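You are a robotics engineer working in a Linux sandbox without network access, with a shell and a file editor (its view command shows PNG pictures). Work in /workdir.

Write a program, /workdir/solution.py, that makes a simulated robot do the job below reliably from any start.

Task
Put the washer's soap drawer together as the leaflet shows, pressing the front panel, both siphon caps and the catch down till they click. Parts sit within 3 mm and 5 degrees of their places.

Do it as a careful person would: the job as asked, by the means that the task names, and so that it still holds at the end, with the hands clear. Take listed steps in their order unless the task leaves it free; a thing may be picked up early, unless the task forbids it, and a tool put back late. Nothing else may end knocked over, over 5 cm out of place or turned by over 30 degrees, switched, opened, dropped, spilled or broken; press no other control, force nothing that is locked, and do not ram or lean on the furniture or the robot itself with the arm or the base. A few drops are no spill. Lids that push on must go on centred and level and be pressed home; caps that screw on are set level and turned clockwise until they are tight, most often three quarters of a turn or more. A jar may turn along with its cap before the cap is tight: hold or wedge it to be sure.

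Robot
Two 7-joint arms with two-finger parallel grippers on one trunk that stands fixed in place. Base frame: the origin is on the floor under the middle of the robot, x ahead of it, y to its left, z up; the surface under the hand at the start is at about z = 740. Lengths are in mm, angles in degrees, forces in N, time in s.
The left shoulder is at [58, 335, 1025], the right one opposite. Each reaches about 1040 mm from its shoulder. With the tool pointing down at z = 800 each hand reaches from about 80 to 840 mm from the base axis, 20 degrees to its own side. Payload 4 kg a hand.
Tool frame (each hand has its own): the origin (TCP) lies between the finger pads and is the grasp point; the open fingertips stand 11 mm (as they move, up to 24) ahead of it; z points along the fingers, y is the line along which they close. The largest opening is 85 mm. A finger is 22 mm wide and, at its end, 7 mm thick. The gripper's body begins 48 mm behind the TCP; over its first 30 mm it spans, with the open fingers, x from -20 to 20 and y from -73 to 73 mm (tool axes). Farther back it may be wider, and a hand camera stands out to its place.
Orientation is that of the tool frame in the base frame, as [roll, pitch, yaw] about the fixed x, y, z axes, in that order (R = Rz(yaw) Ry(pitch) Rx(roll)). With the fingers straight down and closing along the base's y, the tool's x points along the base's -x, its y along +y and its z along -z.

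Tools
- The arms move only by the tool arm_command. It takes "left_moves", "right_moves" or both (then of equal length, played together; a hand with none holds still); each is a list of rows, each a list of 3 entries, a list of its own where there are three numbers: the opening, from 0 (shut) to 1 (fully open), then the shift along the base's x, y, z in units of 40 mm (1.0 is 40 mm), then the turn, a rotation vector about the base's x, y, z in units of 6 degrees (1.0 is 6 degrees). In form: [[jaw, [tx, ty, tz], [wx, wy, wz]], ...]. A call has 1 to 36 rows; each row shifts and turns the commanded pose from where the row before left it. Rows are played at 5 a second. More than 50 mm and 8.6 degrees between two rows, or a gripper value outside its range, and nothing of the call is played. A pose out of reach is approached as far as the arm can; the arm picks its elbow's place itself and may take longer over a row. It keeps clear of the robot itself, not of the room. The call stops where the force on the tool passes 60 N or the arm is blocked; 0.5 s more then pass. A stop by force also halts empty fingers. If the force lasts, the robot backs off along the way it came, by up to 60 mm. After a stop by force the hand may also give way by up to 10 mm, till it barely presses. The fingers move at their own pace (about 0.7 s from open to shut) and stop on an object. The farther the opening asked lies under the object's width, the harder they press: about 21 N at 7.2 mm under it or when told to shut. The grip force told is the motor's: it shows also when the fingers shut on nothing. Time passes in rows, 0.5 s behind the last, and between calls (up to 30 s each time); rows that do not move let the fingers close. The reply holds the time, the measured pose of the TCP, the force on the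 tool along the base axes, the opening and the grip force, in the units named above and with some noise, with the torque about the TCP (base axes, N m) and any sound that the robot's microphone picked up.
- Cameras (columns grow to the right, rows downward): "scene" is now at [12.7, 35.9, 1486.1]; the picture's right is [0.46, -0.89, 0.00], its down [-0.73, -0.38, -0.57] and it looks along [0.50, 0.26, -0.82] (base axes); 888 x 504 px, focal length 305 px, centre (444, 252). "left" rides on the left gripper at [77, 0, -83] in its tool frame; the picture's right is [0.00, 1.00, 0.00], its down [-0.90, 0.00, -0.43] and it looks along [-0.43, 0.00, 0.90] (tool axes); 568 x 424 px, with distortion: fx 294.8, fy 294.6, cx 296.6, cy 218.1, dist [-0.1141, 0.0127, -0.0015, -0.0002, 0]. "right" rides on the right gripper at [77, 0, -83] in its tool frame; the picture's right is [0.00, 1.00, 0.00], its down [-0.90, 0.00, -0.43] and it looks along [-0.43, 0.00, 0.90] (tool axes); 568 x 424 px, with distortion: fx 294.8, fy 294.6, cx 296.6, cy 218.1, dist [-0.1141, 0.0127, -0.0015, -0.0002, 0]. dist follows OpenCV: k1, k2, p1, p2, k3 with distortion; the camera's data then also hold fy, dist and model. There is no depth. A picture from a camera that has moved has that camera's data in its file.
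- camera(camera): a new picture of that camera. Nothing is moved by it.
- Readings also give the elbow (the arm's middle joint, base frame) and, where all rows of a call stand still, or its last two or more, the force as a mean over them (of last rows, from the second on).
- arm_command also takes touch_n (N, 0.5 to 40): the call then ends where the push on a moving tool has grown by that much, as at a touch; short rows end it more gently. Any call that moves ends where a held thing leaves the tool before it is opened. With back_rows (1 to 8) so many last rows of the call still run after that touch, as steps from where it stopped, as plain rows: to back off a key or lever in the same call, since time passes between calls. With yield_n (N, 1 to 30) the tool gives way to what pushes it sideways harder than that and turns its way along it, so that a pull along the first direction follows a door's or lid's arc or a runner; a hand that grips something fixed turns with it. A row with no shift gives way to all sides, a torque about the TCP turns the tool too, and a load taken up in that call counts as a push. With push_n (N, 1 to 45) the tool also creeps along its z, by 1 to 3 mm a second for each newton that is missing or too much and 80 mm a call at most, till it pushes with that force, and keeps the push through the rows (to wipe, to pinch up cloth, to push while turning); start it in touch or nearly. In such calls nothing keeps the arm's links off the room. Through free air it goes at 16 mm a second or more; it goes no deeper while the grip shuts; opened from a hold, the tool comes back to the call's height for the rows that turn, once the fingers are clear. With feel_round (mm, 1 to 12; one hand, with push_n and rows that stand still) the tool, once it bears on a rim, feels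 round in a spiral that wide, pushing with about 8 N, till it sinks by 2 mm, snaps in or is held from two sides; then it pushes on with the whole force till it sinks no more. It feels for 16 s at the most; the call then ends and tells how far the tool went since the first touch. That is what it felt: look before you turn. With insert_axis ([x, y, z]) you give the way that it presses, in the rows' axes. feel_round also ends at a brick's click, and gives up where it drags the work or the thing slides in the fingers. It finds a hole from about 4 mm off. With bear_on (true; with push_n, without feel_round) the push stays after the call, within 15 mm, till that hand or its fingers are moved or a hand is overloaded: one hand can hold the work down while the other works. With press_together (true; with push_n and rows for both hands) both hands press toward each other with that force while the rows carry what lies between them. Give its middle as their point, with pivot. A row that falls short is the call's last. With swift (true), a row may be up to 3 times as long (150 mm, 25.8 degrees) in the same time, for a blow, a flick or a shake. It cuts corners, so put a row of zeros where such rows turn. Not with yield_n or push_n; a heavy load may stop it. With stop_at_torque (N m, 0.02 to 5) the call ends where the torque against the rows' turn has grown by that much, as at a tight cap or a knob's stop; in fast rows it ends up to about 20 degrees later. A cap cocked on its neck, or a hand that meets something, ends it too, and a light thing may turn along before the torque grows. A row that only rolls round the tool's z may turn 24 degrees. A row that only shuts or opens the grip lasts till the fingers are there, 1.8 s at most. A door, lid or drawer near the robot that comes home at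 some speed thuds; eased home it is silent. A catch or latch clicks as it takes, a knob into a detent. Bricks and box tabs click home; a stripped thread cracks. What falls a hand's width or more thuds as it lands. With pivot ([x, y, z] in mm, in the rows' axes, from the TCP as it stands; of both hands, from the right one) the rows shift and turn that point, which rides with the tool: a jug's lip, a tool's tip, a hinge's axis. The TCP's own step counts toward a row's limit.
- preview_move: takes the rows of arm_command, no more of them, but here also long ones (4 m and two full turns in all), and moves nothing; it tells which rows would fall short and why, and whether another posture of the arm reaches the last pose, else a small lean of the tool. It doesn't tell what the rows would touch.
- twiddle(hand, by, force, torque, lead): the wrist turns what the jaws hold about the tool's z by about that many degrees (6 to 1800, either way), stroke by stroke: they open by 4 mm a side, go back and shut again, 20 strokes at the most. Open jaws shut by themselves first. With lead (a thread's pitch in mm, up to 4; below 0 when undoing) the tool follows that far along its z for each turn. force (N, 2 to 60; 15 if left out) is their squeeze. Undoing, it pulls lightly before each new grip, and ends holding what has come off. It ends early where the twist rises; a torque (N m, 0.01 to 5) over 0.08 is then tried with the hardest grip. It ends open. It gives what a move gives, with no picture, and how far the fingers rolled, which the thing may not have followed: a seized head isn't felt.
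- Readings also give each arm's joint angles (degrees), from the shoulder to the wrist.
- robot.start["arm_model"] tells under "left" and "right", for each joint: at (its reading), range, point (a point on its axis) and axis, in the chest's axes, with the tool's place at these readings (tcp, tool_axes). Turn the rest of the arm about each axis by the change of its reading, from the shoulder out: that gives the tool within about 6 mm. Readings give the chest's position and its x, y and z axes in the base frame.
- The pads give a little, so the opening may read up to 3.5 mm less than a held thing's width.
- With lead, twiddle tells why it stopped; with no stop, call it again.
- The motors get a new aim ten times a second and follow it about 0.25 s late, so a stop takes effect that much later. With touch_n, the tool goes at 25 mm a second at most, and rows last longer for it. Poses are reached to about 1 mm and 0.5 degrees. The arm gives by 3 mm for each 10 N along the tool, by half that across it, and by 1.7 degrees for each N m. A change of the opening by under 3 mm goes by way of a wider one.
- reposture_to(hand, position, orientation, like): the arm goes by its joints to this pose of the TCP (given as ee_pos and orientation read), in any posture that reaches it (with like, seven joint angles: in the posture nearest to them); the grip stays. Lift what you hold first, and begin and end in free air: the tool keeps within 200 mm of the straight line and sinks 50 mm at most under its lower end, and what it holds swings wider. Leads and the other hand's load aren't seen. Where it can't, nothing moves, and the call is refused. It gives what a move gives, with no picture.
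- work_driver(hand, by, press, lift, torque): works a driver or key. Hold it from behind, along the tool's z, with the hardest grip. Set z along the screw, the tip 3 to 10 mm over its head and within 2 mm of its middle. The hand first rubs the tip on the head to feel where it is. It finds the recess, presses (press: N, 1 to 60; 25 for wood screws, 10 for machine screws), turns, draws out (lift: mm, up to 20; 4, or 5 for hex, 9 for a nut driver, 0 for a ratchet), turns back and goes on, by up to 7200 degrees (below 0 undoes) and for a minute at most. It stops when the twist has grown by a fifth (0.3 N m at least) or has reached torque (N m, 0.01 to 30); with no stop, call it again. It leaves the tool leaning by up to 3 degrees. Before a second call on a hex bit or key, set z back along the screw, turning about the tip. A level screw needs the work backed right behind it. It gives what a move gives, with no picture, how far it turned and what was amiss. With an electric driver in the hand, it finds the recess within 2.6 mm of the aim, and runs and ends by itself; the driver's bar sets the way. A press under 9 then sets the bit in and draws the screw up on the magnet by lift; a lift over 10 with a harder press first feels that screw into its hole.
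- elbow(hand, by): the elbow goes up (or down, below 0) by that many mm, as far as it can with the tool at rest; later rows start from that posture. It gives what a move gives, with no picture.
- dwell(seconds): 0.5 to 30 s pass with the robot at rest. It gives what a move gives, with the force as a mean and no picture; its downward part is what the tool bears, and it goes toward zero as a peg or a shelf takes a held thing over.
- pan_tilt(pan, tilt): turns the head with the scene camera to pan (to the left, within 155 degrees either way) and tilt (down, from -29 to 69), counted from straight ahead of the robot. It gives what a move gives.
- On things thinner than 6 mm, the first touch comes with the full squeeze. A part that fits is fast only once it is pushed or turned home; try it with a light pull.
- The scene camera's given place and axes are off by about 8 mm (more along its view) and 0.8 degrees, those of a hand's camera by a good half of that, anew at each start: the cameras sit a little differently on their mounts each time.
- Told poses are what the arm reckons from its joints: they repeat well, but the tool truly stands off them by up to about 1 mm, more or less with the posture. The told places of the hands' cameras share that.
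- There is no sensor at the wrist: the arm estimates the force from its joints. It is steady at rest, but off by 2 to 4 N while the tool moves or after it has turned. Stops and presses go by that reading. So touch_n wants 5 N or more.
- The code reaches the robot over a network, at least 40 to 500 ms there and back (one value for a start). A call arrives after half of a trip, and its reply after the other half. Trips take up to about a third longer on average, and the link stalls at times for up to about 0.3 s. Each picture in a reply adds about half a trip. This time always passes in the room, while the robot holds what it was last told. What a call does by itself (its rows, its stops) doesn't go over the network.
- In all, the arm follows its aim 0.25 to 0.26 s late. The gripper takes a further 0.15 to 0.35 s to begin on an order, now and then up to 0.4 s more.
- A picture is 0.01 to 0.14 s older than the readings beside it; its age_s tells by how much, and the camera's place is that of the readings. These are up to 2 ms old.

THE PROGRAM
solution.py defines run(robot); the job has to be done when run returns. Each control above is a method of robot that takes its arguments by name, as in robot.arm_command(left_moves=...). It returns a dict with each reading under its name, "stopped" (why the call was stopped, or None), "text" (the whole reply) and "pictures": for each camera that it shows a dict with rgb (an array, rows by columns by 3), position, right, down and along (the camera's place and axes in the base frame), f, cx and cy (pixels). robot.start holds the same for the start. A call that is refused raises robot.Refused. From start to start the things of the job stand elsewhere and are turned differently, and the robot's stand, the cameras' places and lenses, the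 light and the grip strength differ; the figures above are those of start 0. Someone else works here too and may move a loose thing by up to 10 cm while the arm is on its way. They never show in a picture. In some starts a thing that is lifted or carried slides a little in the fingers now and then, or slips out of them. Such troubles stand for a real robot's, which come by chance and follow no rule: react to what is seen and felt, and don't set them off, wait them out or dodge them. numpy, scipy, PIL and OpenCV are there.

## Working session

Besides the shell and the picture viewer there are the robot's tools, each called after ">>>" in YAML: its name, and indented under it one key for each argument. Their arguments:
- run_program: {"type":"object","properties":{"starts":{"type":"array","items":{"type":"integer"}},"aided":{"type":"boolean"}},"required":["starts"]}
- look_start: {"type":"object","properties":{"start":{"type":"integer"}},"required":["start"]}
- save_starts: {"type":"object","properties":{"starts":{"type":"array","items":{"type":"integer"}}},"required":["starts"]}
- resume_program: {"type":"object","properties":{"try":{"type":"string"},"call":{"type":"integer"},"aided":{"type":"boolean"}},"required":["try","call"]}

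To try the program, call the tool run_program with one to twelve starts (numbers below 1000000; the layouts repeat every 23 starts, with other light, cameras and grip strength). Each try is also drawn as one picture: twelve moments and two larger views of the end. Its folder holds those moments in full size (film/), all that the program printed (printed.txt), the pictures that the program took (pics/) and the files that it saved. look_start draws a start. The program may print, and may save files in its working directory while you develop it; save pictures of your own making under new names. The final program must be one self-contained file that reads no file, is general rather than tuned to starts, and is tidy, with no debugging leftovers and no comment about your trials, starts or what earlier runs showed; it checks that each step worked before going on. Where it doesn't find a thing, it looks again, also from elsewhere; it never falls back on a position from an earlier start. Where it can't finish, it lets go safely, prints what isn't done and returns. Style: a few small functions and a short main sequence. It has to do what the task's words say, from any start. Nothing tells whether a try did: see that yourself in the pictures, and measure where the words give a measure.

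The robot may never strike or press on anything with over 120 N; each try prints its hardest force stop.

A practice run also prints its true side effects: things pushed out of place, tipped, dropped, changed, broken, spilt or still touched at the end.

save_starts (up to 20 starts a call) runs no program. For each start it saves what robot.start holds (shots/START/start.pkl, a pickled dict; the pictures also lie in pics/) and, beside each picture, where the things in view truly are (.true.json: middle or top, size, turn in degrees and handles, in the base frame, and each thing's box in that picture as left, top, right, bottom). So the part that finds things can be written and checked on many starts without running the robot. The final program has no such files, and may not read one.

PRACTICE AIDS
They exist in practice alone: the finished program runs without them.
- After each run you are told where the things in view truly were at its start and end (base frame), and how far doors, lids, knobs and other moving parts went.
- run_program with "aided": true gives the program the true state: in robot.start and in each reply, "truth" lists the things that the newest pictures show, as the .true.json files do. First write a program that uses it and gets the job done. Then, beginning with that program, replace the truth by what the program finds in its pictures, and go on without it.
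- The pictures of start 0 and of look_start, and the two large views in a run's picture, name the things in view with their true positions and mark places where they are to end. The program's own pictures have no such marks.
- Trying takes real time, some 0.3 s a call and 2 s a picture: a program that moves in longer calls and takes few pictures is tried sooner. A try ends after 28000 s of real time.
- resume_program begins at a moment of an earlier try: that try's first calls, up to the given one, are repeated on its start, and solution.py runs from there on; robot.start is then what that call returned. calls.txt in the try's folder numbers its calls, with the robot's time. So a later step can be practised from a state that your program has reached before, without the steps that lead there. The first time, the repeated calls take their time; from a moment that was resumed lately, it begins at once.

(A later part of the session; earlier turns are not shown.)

```bash
cd /workdir && cat src/p6_steps.py
```

```text
# ---------------------------------------------------------------- looking round

NEAR_AND_FAR = [(470, 245, 1090, 8, 0), (690, 245, 1080, 8, -8)]
ELSEWHERE = [(620, 450, 1060, 50, 0), (560, 130, 1100, -20, -4)]


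def apart(thing, pose, other):
    """How far the thing's middle is shifted from one pose to the other, and by how many degrees it is turned."""
    angle = min(np.linalg.norm(untwist(inv(pose) @ other @ turn(z=yaw))[:3]) for yaw in thing.turns)
    if len(thing.turns) > 4:
        angle = lean_of(inv(pose) @ other)
    return np.linalg.norm(carry(pose, thing.shape.middle) - carry(other, thing.shape.middle)), angle


def park(scene, arm):
    if np.linalg.norm((arm.pose - arm.rest)[:3, 3]) > 20:
        travel(scene, arm, arm.rest)


def take_turn(scene, arm):
    """Gets the other arm out of the way."""
    for other in scene.arms:
        if other is not arm:
            park(scene, other)


def get_ready(scene, arm):
    """Brings the arm into the posture with the elbow up."""
    for x, y, z in ((470, 250, 1090), (450, 350, 1090), (400, 300, 1150)):
        pose = tool_pose((x, y * arm.sign, z), 10 * arm.sign)
        angles = Rotation.from_matrix(pose[:3, :3]).as_euler('xyz', degrees=True)
        with suppress(scene.robot.Refused):
            return arm.note(scene.robot.reposture_to(hand=arm.side, position=pose[:3, 3].tolist(),
                                                     orientation=angles.tolist(), like=ELBOW_UP))
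    raise Trouble(f'the {arm.side} arm cannot get into its posture')


def draw_back(scene, arm):
    """Opens empty fingers and lifts the hand clear, also of a part that may have fallen."""
    if not arm.load and arm.opening == 0:
        arm.grip(arm.width + GAP)
    arm.move(overhead(arm.bulk(), arm.pose, scene.ceiling() + 20), 8)


def overview(scene, thorough):
    """Views of the whole table from both hands."""
    views, stations = [], NEAR_AND_FAR + ELSEWHERE * thorough
    for arm in sorted(scene.arms, key=lambda arm: arm.sign * arm.pose[1, 3]):
        arm.opening = 0.0 if arm.load else 85.0
        for x, y, z, yaw, tilt in stations:
            if y < 200:
                take_turn(scene, arm)
            travel(scene, arm, tool_pose((x, y * arm.sign, z), yaw * arm.sign, tilt))
            views.append(arm.look())
        arm.cast = colour_cast(views[-len(stations):])
        if thorough:
            park(scene, arm)
    return views


def close_ups(scene, target, distance, arm=None, tilts=(12, 12, 12)):
    """Views of the target from three sides."""
    ways = {a: list(lookouts(scene, a, target, distance)) for a in ([arm] if arm else scene.arms)}
    arm, views = max(ways, key=lambda a: len(ways[a])), []
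    if not ways[arm]:
        raise Trouble('no camera gets there')
    take_turn(scene, arm)
    arm.opening = 0.0 if arm.load else 85.0
    for roll, tilt in zip(np.array([140, 50, -40]) * arm.sign, tilts):
        travel(scene, arm, min(ways[arm], key=lambda way: abs(way[0] - roll) + 2 * abs(way[1] - tilt))[2])
        views.append(arm.look())
    return views


def locate_body(scene, views):
    """Each guess is tried with the seated parts where they would then be."""
    body, fits = scene.body, []
    view, pose = guess_body(body, views)
    for guess in [pose, pose @ turn(z=180)] + ([] if body.pose is None else [level(body.pose)]):
        scene.place(body, guess)
        fits.append(fit(body, guess, [view], scene.seated(), [0.5, 0.5, 3, 6, 6, 5]))
    pose, match = max(fits, key=lambda f: f[1])
    scene.place(body, pose)
    if match < 0.6:
        raise Trouble('the drawer body is not found')


def locate_parts(scene, views):
    loose = [part for part in scene.parts if not part.seated and not scene.holding(part)]
    for part in loose:
        part.pose = None
    for part in sorted(loose, key=lambda part: (part.astray, -part.shape.radius)):
        found = seek(scene, part, views) if part.astray else find_standing(scene, part, views)
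        if found.score > 0.22:
            part.pose, part.play = found.pose, found.play
    plates = [part.pose for part in loose if part.pose is not None and part.play is LEANING]
    known = scene.holder.pose is not None
    if len(plates) == 2 or plates and not (known and np.linalg.norm((plates[0] - scene.holder.pose)[:2, 3]) < 28):
        scene.holder.pose = shift(*np.mean(plates, 0)[:2, 3], TABLE) @ turn(z=yaw_of(plates[0]))


def seek(scene, part, views):
    """Looks closely for a part that may have fallen: where its colour shows, else into the body."""
    found, near = find_fallen(scene, part, views), 170 + 0.6 * part.shape.radius
    for _ in range(3):
        part.pose, target = found.pose, None if found.score < 0.05 else carry(found.pose, part.shape.middle)
        if target is not None and any(any(lookouts(scene, arm, target, near)) for arm in scene.arms):
            close = close_ups(scene, target, near, tilts=(12, -15, -15))
        else:
            target = carry(scene.body.pose, [0, 0, 40])
            close = close_ups(scene, target, 260)
        found = find_fallen(scene, part, close)
        if found.score > 0.4 and np.linalg.norm(carry(found.pose, part.shape.middle) - target) < 50:
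            break
    part.pose = None
    return found


def survey(scene, thorough):
    for arm in scene.arms:
        draw_back(scene, arm)
    views = overview(scene, thorough)
    scene.edge = find_edge(views)
    locate_body(scene, views)
    scene.leaflet.pose = find_leaflet(views, [scene.body])
    for arm in [arm for arm in scene.arms[::-1] if not arm.calibrated]:
        close = close_ups(scene, carry(scene.body.pose, [0, 0, 40]), 260, arm)
        arm.calibrated = calibrate(arm, scene.body, close + [v for v in views if v.arm is arm], [scene.leaflet])
        if not arm.calibrated:
            raise Trouble('the drawer body is not seen clearly')
        scene.leaflet.pose = find_leaflet(views, [scene.body])
    locate_parts(scene, views)
    scene.views, scene.surveyed = views, True


def confirm(scene, thing, view, play, least):
    """Measures a thing where it was last seen."""
    lean, height = thing.play
    pose, match = fit(thing, thing.pose, [view], scene.others(thing), [lean, lean, play, play, play, height])
    if match < least:
        raise Trouble(f'the {thing.name} is not where it was')
    scene.place(thing, pose)


def measure_body(scene, views):
    body = scene.body
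    pose, match = fit(body, level(body.pose), views, scene.others(body), [0.15, 0.15, 1.5, 3, 3, 1])
    if match < 0.5:
        pose, match = fit(body, level(body.pose), views, scene.others(body), [0.15, 0.15, 4, 9, 9, 1])
    if match < 0.5:
        raise Trouble('the drawer body is not where it was')
    scene.place(body, pose)


def measure_hold(arm, view):
    """Finds how the part sits in the fingers; it is taken to sit as before unless it has clearly slid."""
    part, pads = arm.load, view.tool @ shift(z=15)
    pose, match = fit(part, view.tool @ arm.taken, [view], [], [0.5, 1.0, 0.6, 1.2, 1.0, 0.5], pads)
    for play, least in ((1, 0.0), (2, 0.65)):
        slid, better = fit(part, pose, [view], [], [0.5, 12 * play, 0.6, 6 * play, 1.0, 8 * play], pads)
        bar = match + 0.1 * play
        clear = better > max(bar, least) and evidence(view, part, slid, better) > evidence(view, part, pose, bar)
        if clear and max(apart(part, pose, slid)) > 2:
            pose, match, arm.taken = slid, better, inv(view.tool) @ slid
    arm.hold, part.pose = inv(view.tool) @ pose, pose


# ---------------------------------------------------------------- picking up and setting down

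def come_over(scene, arm, tool):
    take_turn(scene, arm)
    travel(scene, arm, overhead(arm.bulk(), tool, scene.ceiling()))


def take(scene, thing, plan):
    """Grasps the thing. Beside a plate that lies on the table the fingertips rest there and close step by step."""
    arm, thin = plan.arm, carry(thing.pose, thing.shape.corners)[:, 2].max() < TABLE + 8
    arm.opening = min(plan.width + GAP, 85)
    come_over(scene, arm, shift(z=35) @ thing.pose @ inv(plan.hold))
    confirm(scene, thing, arm.look(), 5, 0.45)
    tool = thing.pose @ inv(plan.hold)
    for height, stride, force in ((25, 40, 25), (0, 4, 10)):
        if arm.move(shift(z=height) @ tool, stride, touch_n=force)['stopped'] and (arm.pose - tool)[2, 3] > 2.5:
            thing.misses[plan.width] += 1
            raise Trouble(f'the fingers met something at the {thing.name}')
    if thin:
        arm.move(shift(z=-9) @ tool, 1.5, touch_n=6)
        arm.move(shift(z=-0.8) @ arm.pose)
    confirm(scene, thing, arm.look(), 2, 0.3 if lean_of(thing.pose) < 5 else 0)
    for opening in [plan.width + gap for gap in (7, 2, -2, -6) if thin] + [0]:
        arm.grip(opening)
    if not max(plan.width - 3.5, plan.width / 2) < arm.width < plan.width + 2.5:
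        thing.misses[plan.width] += 1
        raise Trouble(f'the fingers missed the {thing.name}')
    arm.load, arm.span = thing, arm.width
    arm.hold = arm.taken = inv(arm.pose) @ thing.pose


def pick_up(scene, part, plan):
    take(scene, part, plan)
    plan.arm.move(shift(z=35) @ plan.arm.pose, 10)
    measure_hold(plan.arm, plan.arm.look())


def let_go(arm):
    """Eases any push, opens the fingers and lifts them away."""
    arm.load = None
    if arm.force[2] > 4:
        arm.move(shift(z=0.3 * arm.force[2]) @ arm.pose)
    arm.grip(arm.width + GAP)
    arm.move(shift(z=50) @ arm.pose, 10)


def set_down(scene, arm, goal):
    part = arm.load
    come_over(scene, arm, goal @ inv(arm.hold))
    measure_hold(arm, arm.look())
    arm.move(shift(z=12) @ goal @ inv(arm.hold), 15, touch_n=15)
    measure_hold(arm, arm.look())
    arm.move(shift(z=-4) @ goal @ inv(arm.hold), 1.5, touch_n=7)
    let_go(arm)
    part.pose, part.play, part.astray = goal, FLAT, lean_of(goal) > 1 or part.foot > 0
    draw_back(scene, arm)


def set_aside(scene, arm):
    """Sets the part in hand down on bare table, if need be just as it hangs in the fingers."""
    part = arm.load
    stops = free_stops(scene, part, [*part.rests, untwist(DOWN @ arm.hold)[:3]])
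    plan = next(filter(None, (plan_move(scene, part, part.pose, stop) for stop in stops)), None)
    if plan:
        set_down(scene, arm, plan.goal)


def seat_in_reach(scene, part, cost, margin):
    """Whether the part has room in its seat, and a hand can work there at less than this cost."""
    seat, loose = scene.seat(part), scene.clutter(part, scene.body, *scene.seated())
    return has_room(part, seat, loose, margin) and plan_move(scene, part, seat, seat, limit=cost)


def body_suits(scene, part, pose):
    """Whether, with the body at this pose, there is room round the part and its seat is in easy reach."""
    start = scene.body.pose
    scene.place(scene.body, pose)
    suits = has_room(part, part.pose, carry(pose, scene.body.shape.skin), 29) and seat_in_reach(scene, part, 22, 8)
    scene.place(scene.body, start)
    return suits


def slide_body(scene, part):
    """Slides the body by as little as it takes to make it suit the part."""
    body, start, loose = scene.body, scene.body.pose, scene.clutter(scene.body, *scene.seated())
    margin = min(4, clearance([(body.shape.solids, np.eye(4))], start, loose) - 0.5)
    moves = itertools.product(range(40, -141, -20), range(-80, 81, 20), range(-75, 76, 25))
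    inside = (abs(carry(inv(start) @ part.pose, part.shape.middle)[:2]) < (84, 100)).all()
    for x, y, yaw in [] if inside or body_suits(scene, part, start) else sorted(moves, key=np.linalg.norm):
        goal = shift(x, y) @ level(start) @ turn(z=yaw)
        if goal[0, 3] > scene.edge + 100 and all(has_room(body, pose, loose, margin) for pose in steps(start, goal, 10)):
            if plan := body_suits(scene, part, goal) and plan_move(scene, body, start, goal):
                take(scene, body, plan)
                plan.arm.move(goal @ inv(plan.arm.hold), 4, touch_n=25)
                return let_go(plan.arm)
    raise Trouble(f'no hand can bring the {part.name} to its place')


# ---------------------------------------------------------------- putting in

def line_up(scene, arm, seat):
    """Measures the part and the body in one picture; gives the tool's pose with the part in its seat."""
    view = arm.look()
    measure_hold(arm, view)
    measure_body(scene, [view])
    return scene.body.pose @ seat @ inv(arm.hold)


def lower(scene, arm, seat):
    """Lowers the part until it touches; gives how far over its seat it then is."""
    part = arm.load
    for height in (8, 5, 3):
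        arm.move(shift(z=part.stroke + height) @ line_up(scene, arm, seat), 8)
    home = line_up(scene, arm, seat)
    if not arm.move(shift(z=part.stroke - 5) @ home, 1, touch_n=7)['stopped']:
        arm.move(home @ arm.hold @ shift(0, part.nudge, -4) @ inv(arm.hold), 1.5, touch_n=8)
    return (arm.pose - home)[2, 3]


def press_home(scene, part, arm, seat):
    """Presses the part down with the shut fingertips and feels that it is home. A part that clicks is pressed
    harder and harder until it has; if it is down and gives no more, it had clicked before."""
    tool, top = scene.body.pose @ seat @ inv(arm.hold), [0, 0, part.shape.corners[:, 2].max()]
    tip = min(carry(tool, [(x, 0, finger_reach(0)) for x in (0, -11, 11)]), key=lambda point: round(point[2] - tool[2, 3]))
    arm.opening = 0.0
    come_over(scene, arm, shift(*carry(scene.seat(part), top) - tip) @ shift(z=part.stroke) @ tool)
    measure_body(scene, [arm.look()])
    home = shift(*carry(scene.seat(part), top) - tip) @ tool
    arm.move(shift(z=part.stroke) @ home, 8)
    for force in (18, 28, 40) if part.clicks else (8,):
        arm.move(shift(z=-force) @ home, 1.5, touch_n=force)
        height = (arm.pose - home)[2, 3] + 0.3 * arm.force[2]
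        if arm.clicked and height < 4:
            break
    arm.move(shift(z=50) @ arm.pose, 10)
    if height > (4 if arm.clicked else 2):
        part.astray = True
        raise Trouble(f'the {part.name} does not go home')


def insert(scene, arm, goal):
    """Puts the part into its seat; where it catches on the way, it is lifted and tried a little aside."""
    part, seat = arm.load, inv(scene.body.pose) @ goal
    come_over(scene, arm, goal @ inv(arm.hold))
    for aside in ((0, 0), (0, 0), (0, 0.9), (0, -0.9), (0.9, 0), (-0.9, 0)):
        arm.clicked = False
        height = lower(scene, arm, seat @ shift(*aside))
        if height < (part.stroke - 7 if part.clicks else part.stroke / 3):
            let_go(arm)
            if part.clicks or height > 2:
                press_home(scene, part, arm, seat)
            part.seated = True
            return check_seats(scene, [] if part.clicks and arm.clicked else [part], [arm.look()])
        arm.move(shift(z=part.stroke + 8 - height) @ arm.pose, 5)
    set_aside(scene, arm)
    part.astray = True
    raise Trouble(f'the {part.name} does not go in')


def check_seats(scene, parts, views):
    """Makes sure that the parts are seen in their seats."""
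    measure_body(scene, views)
    for part in parts:
        pose, match = fit(part, part.pose, views, scene.others(part), [2, 2, 3, 7, 7, 1])
        distance, angle = apart(part, part.pose, pose)
        if match < 0.15 or distance > 5 or angle > 6:
            part.seated, part.astray = False, True
            raise Trouble(f'the {part.name} is not seen in its place')


def has_entered(scene, part):
    """Whether a part that is not in hand is in its seat, or so far on its way that a press will do."""
    x, y, z = carry(inv(scene.seat(part)) @ part.pose, part.shape.middle) - part.shape.middle
    upright = apart(part, scene.seat(part), part.pose)[1] < (8 if part.clicks else 4)
    return upright and np.hypot(x, y) < (4.5 if part.clicks else 2.5) and z < (part.stroke - 4 if part.clicks else 2.5)


def finish_entered(scene, part):
    if part.clicks:
        plan = plan_move(scene, part, scene.seat(part), scene.seat(part))
        if plan is None:
            raise Trouble(f'no hand reaches the {part.name}')
        plan.arm.hold, plan.arm.clicked = plan.hold, False
        press_home(scene, part, plan.arm, inv(scene.body.pose) @ plan.goal)
    part.seated = True


# ---------------------------------------------------------------- the job

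def advance(scene, part):
    """Does the next thing that brings the part nearer to its seat."""
    if part.pose is None:
        part.astray = True
        raise Trouble(f'the {part.name} is not found')
    if scene.holding(part):
        plan = next_move(scene, part)
        if plan is None:
            set_aside(scene, scene.holding(part))
            raise Trouble(f'the {part.name} cannot be put in as it is held')
        (insert if plan.direct else set_down)(scene, plan.arm, plan.goal)
    elif has_entered(scene, part):
        finish_entered(scene, part)
    elif plan := seat_in_reach(scene, part, 50, 2.5) and next_move(scene, part):
        pick_up(scene, part, plan)
    else:
        scene.surveyed = False
        slide_body(scene, part)


def assemble(scene):
    """Works on the first part that is missing and looks the drawer over at the end. After any trouble the
    table is surveyed anew, from more sides if the trouble stays."""
    troubles = Counter()
    for _ in range(150):
        part = next((part for part in scene.parts if not part.seated), None)
        try:
            if not scene.surveyed:
                survey(scene, troubles[part] > 1)
            elif part:
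                advance(scene, part)
            else:
                views = close_ups(scene, carry(scene.body.pose, [0, 0, 50]), 260)
                return check_seats(scene, [part for part in scene.parts if not part.clicks], views)
        except Trouble as trouble:
            troubles[part] += 1
            if troubles[part] == 10:
                raise
            print(f'Looking again: {trouble}')
            scene.surveyed = False
            if part and troubles[part] > 2:
                part.astray = True
    raise Trouble('the work does not come to an end')


def clear_hand(scene, arm):
    """Sets down what the hand still holds and takes the hand away."""
    with suppress(Trouble):
        draw_back(scene, arm)
        if arm.load:
            set_aside(scene, arm)
    with suppress(Trouble):
        if arm.load:
            travel(scene, arm, tool_pose((580, 400 * arm.sign, 1000), 30 * arm.sign))
            arm.move(shift(z=TABLE - 3 - lowest(arm.bulk(), arm.pose)) @ arm.pose, 3, touch_n=7)
            let_go(arm)
    with suppress(Trouble):
        park(scene, arm)


def run(robot):
    scene = Scene(robot)
    try:
        for arm in scene.arms:
            get_ready(scene, arm)
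        assemble(scene)
    except (Trouble, robot.Refused) as trouble:
        missing = ', '.join(part.name for part in scene.parts if not part.seated) or 'the last check'
        print(f'Stopped because {trouble}. Not done: {missing}.')
    for arm in sorted(scene.arms, key=lambda arm: not arm.load):
        clear_hand(scene, arm)
```

```bash
cd /workdir && cat src/p1_shapes.py src/p2_things.py src/p4_arms.py
```

```text
"""Puts the washer's soap drawer together in the leaflet's order.

Every part is found by fitting a model of its edges to the pictures of the hand cameras. Before a part
goes in, it and the drawer body are measured in one and the same picture. Lengths are in mm.
"""
import itertools
import re
from collections import Counter, namedtuple
from contextlib import suppress
from functools import cache, cached_property

import cv2
import numpy as np
from scipy.optimize import differential_evolution, least_squares, minimize
from scipy.spatial.transform import Rotation

TABLE = 740.0
RIM = 56.0
HOLDER_TOP = 26.0
DOWN = np.diag([-1.0, 1.0, -1.0, 1.0])


# ---------------------------------------------------------------- poses (4 x 4 matrices)

def shift(x=0.0, y=0.0, z=0.0):
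    pose = np.eye(4)
    pose[:3, 3] = x, y, z
    return pose


def turn(x=0.0, y=0.0, z=0.0):
    """A rotation by this rotation vector, in degrees."""
    pose = np.eye(4)
    pose[:3, :3] = cv2.Rodrigues(np.radians([x, y, z]))[0]
    return pose


def twist(d):
    return shift(*d[3:]) @ turn(*d[:3])


def untwist(pose):
    return np.r_[Rotation.from_matrix(pose[:3, :3]).as_rotvec(degrees=True), pose[:3, 3]]


def inv(pose):
    return np.linalg.inv(pose)


def carry(pose, points):
    return np.asarray(points, float) @ pose[:3, :3].T + pose[:3, 3]


def yaw_of(pose):
    return np.degrees(np.arctan2(pose[1, 0] - pose[0, 1], pose[0, 0] + pose[1, 1]))


def lean_of(pose):
    return np.degrees(np.arccos(np.clip(pose[2, 2], -1, 1)))


def level(pose):
    return shift(*pose[:2, 3], TABLE) @ turn(z=yaw_of(pose))


def wrap(angle):
    return (angle + 180) % 360 - 180


# ---------------------------------------------------------------- shapes

def both_x(*boxes):
    return [b for x0, x1, *rest in boxes for b in ([x0, x1, *rest], [-x1, -x0, *rest])]


def both_y(*boxes):
    return [b for x0, x1, y0, y1, *rest in boxes for b in ([x0, x1, y0, y1, *rest], [x0, x1, -y1, -y0, *rest])]


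def box_corners(boxes):
    return boxes[:, list(itertools.product((0, 1), (2, 3), (4, 5)))]


def box_distance(boxes, points):
    """The distance from each point to the nearest box, below 0 inside."""
    out = np.maximum(boxes[:, 0::2] - points[:, None], points[:, None] - boxes[:, 1::2])
    return (np.linalg.norm(np.maximum(out, 0), axis=2) + np.minimum(out.max(2), 0)).min(1)


def box_hides(boxes, points, eye, beyond=False):
    """Whether a box lies on the ray from the eye to each point (or also beyond the point)."""
    ray = eye - points
    ray = np.where(abs(ray) < 1e-6, 1e-6, ray)[:, None]
    a = (boxes[:, 0::2] + 0.1 - points[:, None]) / ray
    b = (boxes[:, 1::2] - 0.1 - points[:, None]) / ray
    enter, leave = np.minimum(a, b).max(2), np.maximum(a, b).min(2)
    return ((leave > enter) & (enter < 1) & (beyond | (leave > 0))).any(1)


def box_edges(boxes, spacing):
    """Points along all edges of the boxes, and the axis that each edge runs along."""
    points, axes = [], []
    for box, axis in itertools.product(boxes, range(3)):
        spans = list(box.reshape(3, 2))
        low, high = spans[axis]
        count = max(1, round((high - low) / spacing))
        spans[axis] = low + (np.arange(count) + 0.5) * (high - low) / count
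        points += itertools.product(*spans)
        axes += [axis] * (4 * count)
    return np.reshape(points, (-1, 3)), np.array(axes, int)


class Shape:
    """A union of boxes (x0, x1, y0, y1, z0, z1) and upright cylinders (x, y, radius, z0, z1)."""

    def __init__(self, boxes=(), cylinders=(), plain=(), spacing=2.0):
        """Plain boxes take up room, but their edges are too faint to be measured."""
        boxes = np.array(boxes, float).reshape(-1, 6)
        self.cylinders = cylinders
        self.boxes = np.vstack([boxes, np.reshape(plain, (-1, 6))])
        self.solids = np.vstack([self.boxes] + [[x - r, x + r, y - r, y + r, z0, z1] for x, y, r, z0, z1 in cylinders])
        self.hulls = list(box_corners(self.boxes))
        for x, y, r, z0, z1 in cylinders:
            angles = np.linspace(0, 2 * np.pi, 16, endpoint=False)
            self.hulls.append(np.array([(x + r * np.cos(a), y + r * np.sin(a), z) for a in angles for z in (z0, z1)]))
        self.corners = np.vstack(self.hulls)
        self.middle = (self.corners.min(0) + self.corners.max(0)) / 2
        self.radius = np.linalg.norm(self.corners - self.middle, axis=1).max()
        self.creases = self.find_creases(boxes, spacing)
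        self.skin = box_edges(self.solids, 2 * spacing)[0]

    def find_creases(self, boxes, spacing):
        """Points on the outer edges of the boxes, and the normals of the two faces that meet there."""
        if not len(boxes):
            return np.zeros((3, 0, 3))
        points, axes = box_edges(boxes, spacing)
        along, u, v = (np.eye(3)[(axes + k) % 3] for k in range(3))
        quarters = np.array(list(itertools.product((-1, 1), repeat=2)))
        filled = np.transpose([box_distance(self.boxes, points + 0.2 * (a * u + b * v) + 0.01 * along) < 0
                               for a, b in quarters])
        keep = np.flatnonzero(filled.sum(1) == 1)
        cells = np.c_[np.where(along, points / spacing, points * 2), axes][keep].round()
        outward = -quarters[filled.argmax(1)]
        creases = np.array([points, u * outward[:, :1], v * outward[:, 1:]])
        return creases[:, keep[np.unique(cells, axis=0, return_index=True)[1]]]

    def edges(self, eye):
        """Points on the edges seen from the eye, the edges' directions, and the way into the shape where
        an edge hides what lies behind it (zero where both of its faces show)."""
        creases = [self.creases]
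        for x, y, r, z0, z1 in self.cylinders:
            angles = np.linspace(-np.pi, np.pi, int(3 * r), endpoint=False)
            radial = np.c_[np.cos(angles), np.sin(angles), 0 * angles]
            creases += [np.array([(r - 0.2) * radial + [x, y, z], radial, 0 * radial + [0, 0, up]])
                        for z, up in ((z0, -1), (z1, 1))]
            facing = np.arctan2(eye[1] - y, eye[0] - x)
            half = np.arccos(min(1.0, r / np.hypot(eye[0] - x, eye[1] - y)))
            for a in (facing - half, facing + half)[:2 if half > 0.5 else 0]:
                point, *faces = [np.array([np.cos(a + d), np.sin(a + d), 0]) for d in (0, -np.pi / 4, np.pi / 4)]
                creases += [np.array([r * point + [x, y, z], *faces])[:, None] for z in np.arange(z0 + 2, z1 - 1, 2)]
        points, first, second = np.concatenate(creases, 1)
        showing = sum(((eye - points) * face).sum(1) > 0 for face in (first, second))
        seen = (showing > 0) & ~box_hides(self.boxes, points, eye)
        return points[seen], np.cross(first, second)[seen], (-(first + second) * (showing == 1)[:, None])[seen]


def body_shape():
    """Origin under the middle; the front flange is at -y and the long compartment at -x."""
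    walls = [[-91.8, 91.8, -99.9, -97.2, 0, RIM], [-83.9, 83.9, 97.2, 99.9, 0, RIM],
             [-28.9, 28.9, 21.1, 23.9, 0, RIM], [26.1, 83.9, 0.1, 2.9, 0, RIM],
             *both_x([81.2, 83.9, -99.9, 99.9, 0, RIM], [26.1, 28.9, -99.9, 99.9, 0, RIM])]
    boss = [[-11, 11, 46, 78, 0, 61.8], [-14.9, 14.9, 42.1, 81.9, 0, 45.8]]
    ribs = [[x, x + 4, y + dy, y + dy + 3, 0, 54] for x in (-81, -33) for y in (-30, 65) for dy in (-5.5, 2.5)]
    ledges = [*both_x([22, 26, -97, 21, 44, 48]), [29, 33, 3, 97, 44, 48], [77, 81, 3, 97, 44, 48],
              [29, 33, -97, 0, 30, 34], [77, 81, -97, 0, 30, 34]]
    return Shape(walls + boss, [(0, -38, 5.3, 3, 38.3), (55, 50, 5.3, 3, 38.3)],
                 ribs + ledges + [[-83.9, 83.9, -99.9, 99.9, 0, 3]], spacing=3.0)


def panel_shape():
    """The printed face is at -y; the channels for the body's flange are at +y."""
    return Shape([[-99.8, 99.8, -12.9, 2.6, 0, 65.8], [-99.8, 99.8, -12.9, 7.8, RIM, 65.8],
                  *both_x([93.2, 99.8, -12.9, 12.7, 0, 65.8], [85.5, 99.8, 9.1, 12.7, 0, 65.8])],
                 plain=[[-99.8, 99.8, -12.9, 2.6, 22, 44]], spacing=3.0)


def grille_shape(length):
    end = length / 2 - 0.6
    return Shape([*both_x([16.6, 25.1, -end, end, 0, 7.4]), *both_y([-25.1, 25.1, end - 8.9, end, 0, 7.4]),
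                  [-25.1, 25.1, -17.5, 17.5, 0, 7.4], [-2.8, 2.8, -14.6, 14.6, 0, 25.8]])


def sieve_shape():
    return Shape([*both_x([22.7, 24.8, -47.1, 47.1, 0, 27.8]), *both_y([-24.8, 24.8, 45, 47.1, 0, 27.8]),
                  [-24.8, 24.8, -2, 2, 0, 27.8], [-13.8, 13.8, -2, 2, 0, 43.9]],
                 plain=[[-24.8, 24.8, -47.1, 47.1, 0, 3]])


def plate_shape(teeth):
    """A plate with a tab on top, and teeth of that length at its foot."""
    return Shape([[-24.8, 24.8, -1.8, 1.8, teeth, 49.8], [-12.5, 12.5, -1.8, 1.8, teeth, 69.8]]
                 + [[x - 2.8, x + 2.8, -1.8, 1.8, 0.6, 49.8] for x in range(-22, 23, 11) if teeth])


def leaflet_shape():
    """A folded sheet that stands on its foot at y = 0 and leans back toward +y."""
    return Shape([[-210, 210, 0.51 * z, 193 - 0.22 * z, z, z + 19] for z in range(0, 265, 19)], spacing=10.0)


def finger_reach(width):
    """How far the fingertips stand ahead of the TCP at this opening."""
    return np.sqrt(57.15 ** 2 - (width / 2 - 4.9) ** 2) - 32.9


def hand_boxes(width):
    """The fingers, their links, the palm, the camera and the wrist, in the tool frame."""
    y, tip = width / 2, finger_reach(width)
    fingers = both_y([-11, 11, y, y + 7.5, tip - 38, tip], [-8, 8, y + 7, y + 14, tip - 40, tip - 9],
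                     [-19, 19, y, y + 30, tip - 52, tip - 38], [-20, 20, 0.85 * y, y / 2 + 52, tip - 85, tip - 50])
    return np.array(fingers + [[-20, 20, -y / 4 - 63, y / 4 + 63, -80, -44], [-38, 38, -38, 38, -150, -80],
                               [-60, -38, -18, 18, -125, -85], [30, 70, -48, 48, -175, -145],
                               [-46, 46, -46, 46, -330, -150], [60, 98, -15, 15, -112, -76]], float)


# ---------------------------------------------------------------- the things

GAP = 14.0
ALONG_X, ALONG_Y, ALONG_Z = [(0, 0, 90), (0, 0, 270)], [(0, 0, 0), (0, 0, 180)], [(90, 0, 0), (-90, 0, 0)]
ALL_ROUND = [(0, 0, yaw) for yaw in range(0, 360, 30)]
UPRIGHT, ON_FACE, ON_SIDE = (0, 0, 0), (90, 0, 0), (0, 90, 0)
FROM_ABOVE, ANY_WAY = range(-24, 65, 8), range(-176, 180, 8)
ACROSS = [tilt for tilt in ANY_WAY if 45 < abs(tilt) < 135]

# How far a thing's lean and height may be off: flat on the table, in the holder, or lying on other things.
FLAT, LEANING, PERCHED = (0.05, 0.2), (1.5, 0.2), (3.0, 2.5)

# The fingers close along the thing's y as turned by each of the frames, with their pads' middles at the point.
Grip = namedtuple('Grip', 'frames width point cost tilts', defaults=(0, FROM_ABOVE))

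# A dark spot on the face with this normal tells which way round a part lies: points on it and points beside it.
Mark = namedtuple('Mark', 'normal dark pale')


def ring(x, y):
    return np.array([(x * np.cos(a), y * np.sin(a), 0) for a in np.radians(range(0, 360, 30))])


BORE = Mark((0, 0, -1), ring(4, 4), ring(8.3, 8.3))
HOLLOW = Mark((0, 0, -1), ring(5, 8), [(x, y, 0) for x in (-13.2, 13.2) for y in (-18, -9, 0, 9, 18)])
HANDLE = Mark((0, -1, 0), [(x, -12.9, 17) for x in range(-40, 41, 20)], [(x, -12.9, 32) for x in range(-40, 41, 20)])


class Thing:
    """A thing on the table, which looks the same at each of its turns. Its pose is None until it is found;
    its misses count the grasps that failed, by their width."""

    def __init__(self, name, colour, shape, grips=(), turns=(0, 180), pose=None):
        self.name, self.colour, self.shape, self.grips, self.turns = name, colour, shape, grips, turns
        self.pose, self.play, self.misses = pose, FLAT, Counter()

    def grasp(self, grip, frame, tilt):
        """The tool's pose on the thing. The fingertips end at most 9 past the point; where the thing may be
        lying, they also end short of its far sides."""
        tool = shift(*grip.point) @ turn(*frame) @ turn(y=tilt) @ DOWN
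        tips, heading = carry(tool, [(-11, 0, 9), (11, 0, 9)]), np.sign(tool[:3, 2].round(2))
        ends = (heading * self.shape.corners).max(0) - 0.3
        beyond = (heading * tips).max(0) - np.minimum(heading * grip.point + 9, ends)
        back = -heading * np.maximum(beyond, 0) * ([0, 0, 1] if grip.tilts is FROM_ABOVE else 1)
        return shift(*back) @ tool @ shift(z=9 - finger_reach(grip.width))

    @cached_property
    def grasps(self):
        """Each way to hold the thing: its cost, the width, and the tool's pose on the thing."""
        return [(grip.cost, grip.width, self.grasp(grip, frame, tilt))
                for grip in self.grips for frame in grip.frames for tilt in grip.tilts]

    def resting(self, x, y, rotation, lift=0.0):
        """The pose with the middle over this place and the lowest corner lifted so far off the table."""
        pose = rotation @ shift(*-self.shape.middle)
        return shift(x, y, TABLE + lift - carry(pose, self.shape.corners)[:, 2].min()) @ pose


class Part(Thing):
    """A thing that goes straight down, over the length of its stroke, into its seat in the body. On the way
    it keeps to one side of its play, by the nudge along y, where that makes room for a finger. The rests are
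    the ways it can lie on the table; a part with a foot stands in the holder, that high over the table."""

    def __init__(self, name, colour, shape, seat, stroke, grips, rests, clicks=False, nudge=0.0, foot=0.0,
                 mark=None, turns=(0, 180)):
        super().__init__(name, colour, shape, grips, turns)
        self.seat, self.stroke, self.rests, self.clicks = shift(*seat), stroke, rests, clicks
        self.nudge, self.foot, self.mark, self.seated, self.astray = nudge, foot, mark, False, False


def make_parts():
    """The parts in the order of the leaflet's steps."""
    cap = dict(shape=Shape(cylinders=[(0, 0, 10.4, 0, 36)]), stroke=30.5, clicks=True, turns=range(0, 360, 30),
               grips=[Grip(ALL_ROUND, 20.6, (0, 0, 28)), Grip(ALL_ROUND, 20.6, (0, 0, 26), 15, ANY_WAY),
                      Grip(ALONG_Z, 36, (0, 0, 18), 25, ANY_WAY)], rests=[UPRIGHT, ON_FACE], mark=BORE)
    grille = dict(stroke=8, rests=[UPRIGHT], grips=[Grip(ALONG_X, 6, (0, 0, 19.5)), Grip(ALONG_Y, 30, (0, 0, 19.5), 6),
                                                    Grip(ALONG_X, 50.4, (0, 0, 5), 30, ANY_WAY)])
    plate = dict(stroke=51, foot=6, rests=[ON_FACE],
                 grips=[Grip(ALONG_X, 26, (0, 0, 65)), Grip(ALONG_Y, 4, (0, 0, 65), 14),
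                        Grip(ALONG_X, 26, (0, 0, 63), 100, (-40, -32, -24, 24, 32, 40)),
                        Grip(ALONG_X, 26, (0, 0, 57.5), 105, (-64, -56, -48, 48, 56, 64)),
                        Grip(ALONG_X, 50, (0, 0, 38), 15, ANY_WAY), Grip(ALONG_X, 50, (0, 0, 10), 25, ACROSS),
                        Grip(ALONG_Z, 70, (0, 0, 35), 25, ANY_WAY)])
    return [
        Part('front panel', 'white', panel_shape(), (0, -104.7, 0.8), 56, clicks=True, nudge=3.2, turns=(0,),
             grips=[Grip([(0, 0, 0)], 20.6, (-9, -2.6, 58)), Grip([(0, 0, 180)], 20.6, (9, -2.6, 58)),
                    Grip(ALONG_Z, 65.8, (0, -5, 33), 15, ANY_WAY),
                    *(Grip(ALONG_Z, 65.8, (x, y, 33), 30, ANY_WAY) for x in (-25, 25) for y in (-13, 4))],
             rests=[UPRIGHT, ON_FACE, ON_SIDE, (-90, 0, 0), (0, -90, 0)], mark=HANDLE),
        Part('yellow siphon cap', 'yellow', seat=(55, 50, 8), **cap),
        Part('blue siphon cap', 'blue', seat=(0, -38, 8), **cap),
        Part('yellow grille', 'yellow', grille_shape(93), (55, 50, 48), **grille),
        Part('blue grille', 'blue', grille_shape(117), (0, -38, 48), **grille),
        Part('powder comb', 'green', plate_shape(36), (-55, 65, 4), **plate),
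        Part('liquid gate', 'teal', plate_shape(0), (-55, -30, 4), **plate),
        Part('tablet sieve', 'grey', sieve_shape(), (55, -48.5, 34), 22, rests=[UPRIGHT, ON_FACE, ON_SIDE],
             grips=[Grip(ALONG_Y, 4, (0, 0, 39.5)), Grip(ALONG_X, 28, (0, 0, 39.5), 6),
                    Grip(ALONG_X, 50, (0, 0, 14), 25, ANY_WAY), Grip(ALONG_Y, 4, (0, 0, 37), 25, ANY_WAY)]),
        Part('release catch', 'orange', Shape([[-14.8, 14.8, -19.8, 19.8, 0, 21.6]]), (0, 62, 46), 16, clicks=True,
             grips=[Grip(ALONG_X, 30, (0, 0, 21.5)), Grip(ALONG_Y, 40, (0, 0, 21.5), 6),
                    Grip(ALONG_X, 30, (0, 0, 11), 25, ANY_WAY), Grip(ALONG_Y, 40, (0, 0, 11), 25, ANY_WAY),
                    Grip(ALONG_Z, 22, (0, 0, 11), 25, ANY_WAY)], rests=[UPRIGHT, ON_FACE, ON_SIDE], mark=HOLLOW)]


def make_holder(pose=None):
    return Thing('holder', 'wood', Shape([[-30, 30, -40, 40, 0, HOLDER_TOP]]), pose=pose)


class Scene:
    def __init__(self, robot):
        self.robot, self.views, self.surveyed, self.edge = robot, [], False, 0.0
        self.arms = [Arm(robot, side) for side in ('left', 'right')]
        self.parts, self.holder = make_parts(), make_holder()
        self.body = Thing('drawer body', 'white', body_shape(), turns=(0,),
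                          grips=[Grip(ALONG_X, 3, (-27.5, 0, 58.7)), Grip(ALONG_X, 3, (-82.5, 19, 51))])
        self.leaflet = Thing('leaflet', 'white', leaflet_shape())

    def others(self, *left_out):
        things = [self.body, self.holder, self.leaflet] + self.parts
        return [thing for thing in things if thing.pose is not None and thing not in left_out]

    def clutter(self, *left_out):
        """Points on the edges of all things."""
        return np.vstack([np.zeros((0, 3))] + [carry(t.pose, t.shape.skin) for t in self.others(*left_out)])

    def ceiling(self, *left_out):
        """A height that is clear of all things but the leaflet."""
        things = self.others(self.leaflet, *left_out, *(arm.load for arm in self.arms))
        return max([TABLE + 90] + [carry(t.pose, t.shape.corners)[:, 2].max() + 11 for t in things])

    def seat(self, part):
        return self.body.pose @ part.seat

    def seated(self):
        return [part for part in self.parts if part.seated]

    def holding(self, part):
        return next((arm for arm in self.arms if arm.load is part), None)

    def place(self, thing, pose):
        """Notes a thing's pose; the seated parts go with the body."""
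        thing.pose = pose
        for part in self.seated():
            part.pose = self.seat(part)


# ---------------------------------------------------------------- the arms

ELBOW_UP = [-15, 18, -38, 81, 11, 85, 148]


class Trouble(Exception):
    """A step did not work out."""


def tool_pose(point, yaw, tilt=0.0):
    """Fingers down; at yaw 0 the camera is on the robot's side, and a tilt above 0 lifts it."""
    return shift(*point) @ turn(z=yaw) @ turn(y=tilt) @ DOWN


def steps(start, goal, stride=40.0, spin=0.0):
    """Even steps from one pose to another, which turn by the spin about the vertical on the way."""
    rest = untwist(inv(start) @ turn(z=-spin) @ goal)[:3]
    count = int(max(np.linalg.norm((goal - start)[:3, 3]) / stride, (np.linalg.norm(rest) + abs(spin)) / 8) + 0.999)
    poses = [turn(z=spin * t) @ start @ turn(*rest * t) for t in np.linspace(0, 1, count + 1)[1:]]
    for pose, point in zip(poses, np.linspace(start[:3, 3], goal[:3, 3], count + 1)[1:]):
        pose[:3, 3] = point
    return poses


class Arm:
    def __init__(self, robot, side):
        self.robot, self.side, self.sign = robot, side, 1 if side == 'left' else -1
        self.shoulder = np.add(robot.start['chest position'], robot.start['arm_model'][side]['point'][1])
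        self.rest = tool_pose((400, 520 * self.sign, 1020), 75 * self.sign)
        self.mount, self.cast, self.calibrated = CAMERA, np.zeros(2), False
        self.load, self.span, self.hold, self.taken, self.clicked = None, 0.0, None, None, False
        self.note(robot.start)
        self.opening = min(self.width, 85.0)

    def note(self, reply):
        self.pose = shift(*reply[f'{self.side}_ee_pos'])
        self.pose[:3, :3] = Rotation.from_euler('xyz', reply[f'{self.side}_orientation'], degrees=True).as_matrix()
        self.width = max(0.0, reply[f'{self.side}_gripper_width'])
        self.force = np.array(reply[f'{self.side}_contact_force'], float)
        for sound in re.findall('snap|click|pop', (reply.get('text') or '').partition('heard')[2]):
            self.clicked = sound != 'pop'
        if self.load:
            self.load.pose = self.pose @ self.hold
        return reply

    def look(self):
        return View(self, self.robot.camera(camera=self.side)['pictures'][self.side])

    def wrist(self, tools):
        """With the elbow up: how far the arm is stretched, the wrist's bend, and its roll from mid-range."""
        stretch = tools[..., :3, 3] - 309 * tools[..., :3, 2] - self.shoulder
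        length = np.linalg.norm(stretch, axis=-1, keepdims=True)
        ahead = stretch / length
        up = np.cross(ahead, np.cross([0, 0.3 * self.sign, 1], ahead))
        cosine = np.clip((length ** 2 + 314 ** 2 - 421 ** 2) / (2 * 314 * length), -1, 1)
        forearm = ahead * cosine - up / np.linalg.norm(up, axis=-1, keepdims=True) * np.sqrt(1 - cosine ** 2)
        x, y, z = (forearm[..., None] * tools[..., :3, :3]).sum(-2).T
        return length[..., 0], np.degrees(np.arccos(np.clip(z, -1, 1))), np.degrees(np.arctan2(y, x))

    def reaches(self, tools, slack=0.0):
        length, bend, roll = self.wrist(tools)
        return (abs(length - 520) < 200 + slack) & (abs(bend - 62.5) < 42.5 + slack) & (abs(roll) < 156 + slack)

    def drawn_in(self, tool, by):
        toward = (self.shoulder - carry(tool, [0, 0, -309]))[:2]
        return shift(*toward / np.linalg.norm(toward) * by) @ tool

    def bulk(self):
        """The boxes of the hand and of its load, each with its pose in the tool frame."""
        load = [(self.load.shape.solids, self.hold)] if self.load else []
        return [(hand_boxes(max(self.opening, self.width)), np.eye(4))] + load

    def follow(self, poses, **options):
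        """Plays the poses as rows, from where the tool stands."""
        rows = []
        for last, pose in zip([self.pose] + poses, poses):
            rows.append([self.opening / 85, ((pose - last)[:3, 3] / 40).tolist(), (untwist(pose @ inv(last))[:3] / 6).tolist()])
        for first in range(0, len(rows), 36):
            reply = self.note(self.robot.arm_command(**{f'{self.side}_moves': rows[first:first + 36]}, **options))
            if self.load and (self.width < self.span - 2.5 or 'left the tool' in (reply['stopped'] or '')):
                part, self.load = self.load, None
                part.astray = True
                raise Trouble(f'the {part.name} slipped out of the fingers')
            if reply['stopped']:
                break
        return reply

    def move(self, goal, stride=40.0, **options):
        return self.follow(steps(self.pose, goal, stride) + [goal], **options)

    def grip(self, opening):
        self.opening = float(np.clip(opening, 0, 85))
        return self.follow([self.pose] * 2)
```

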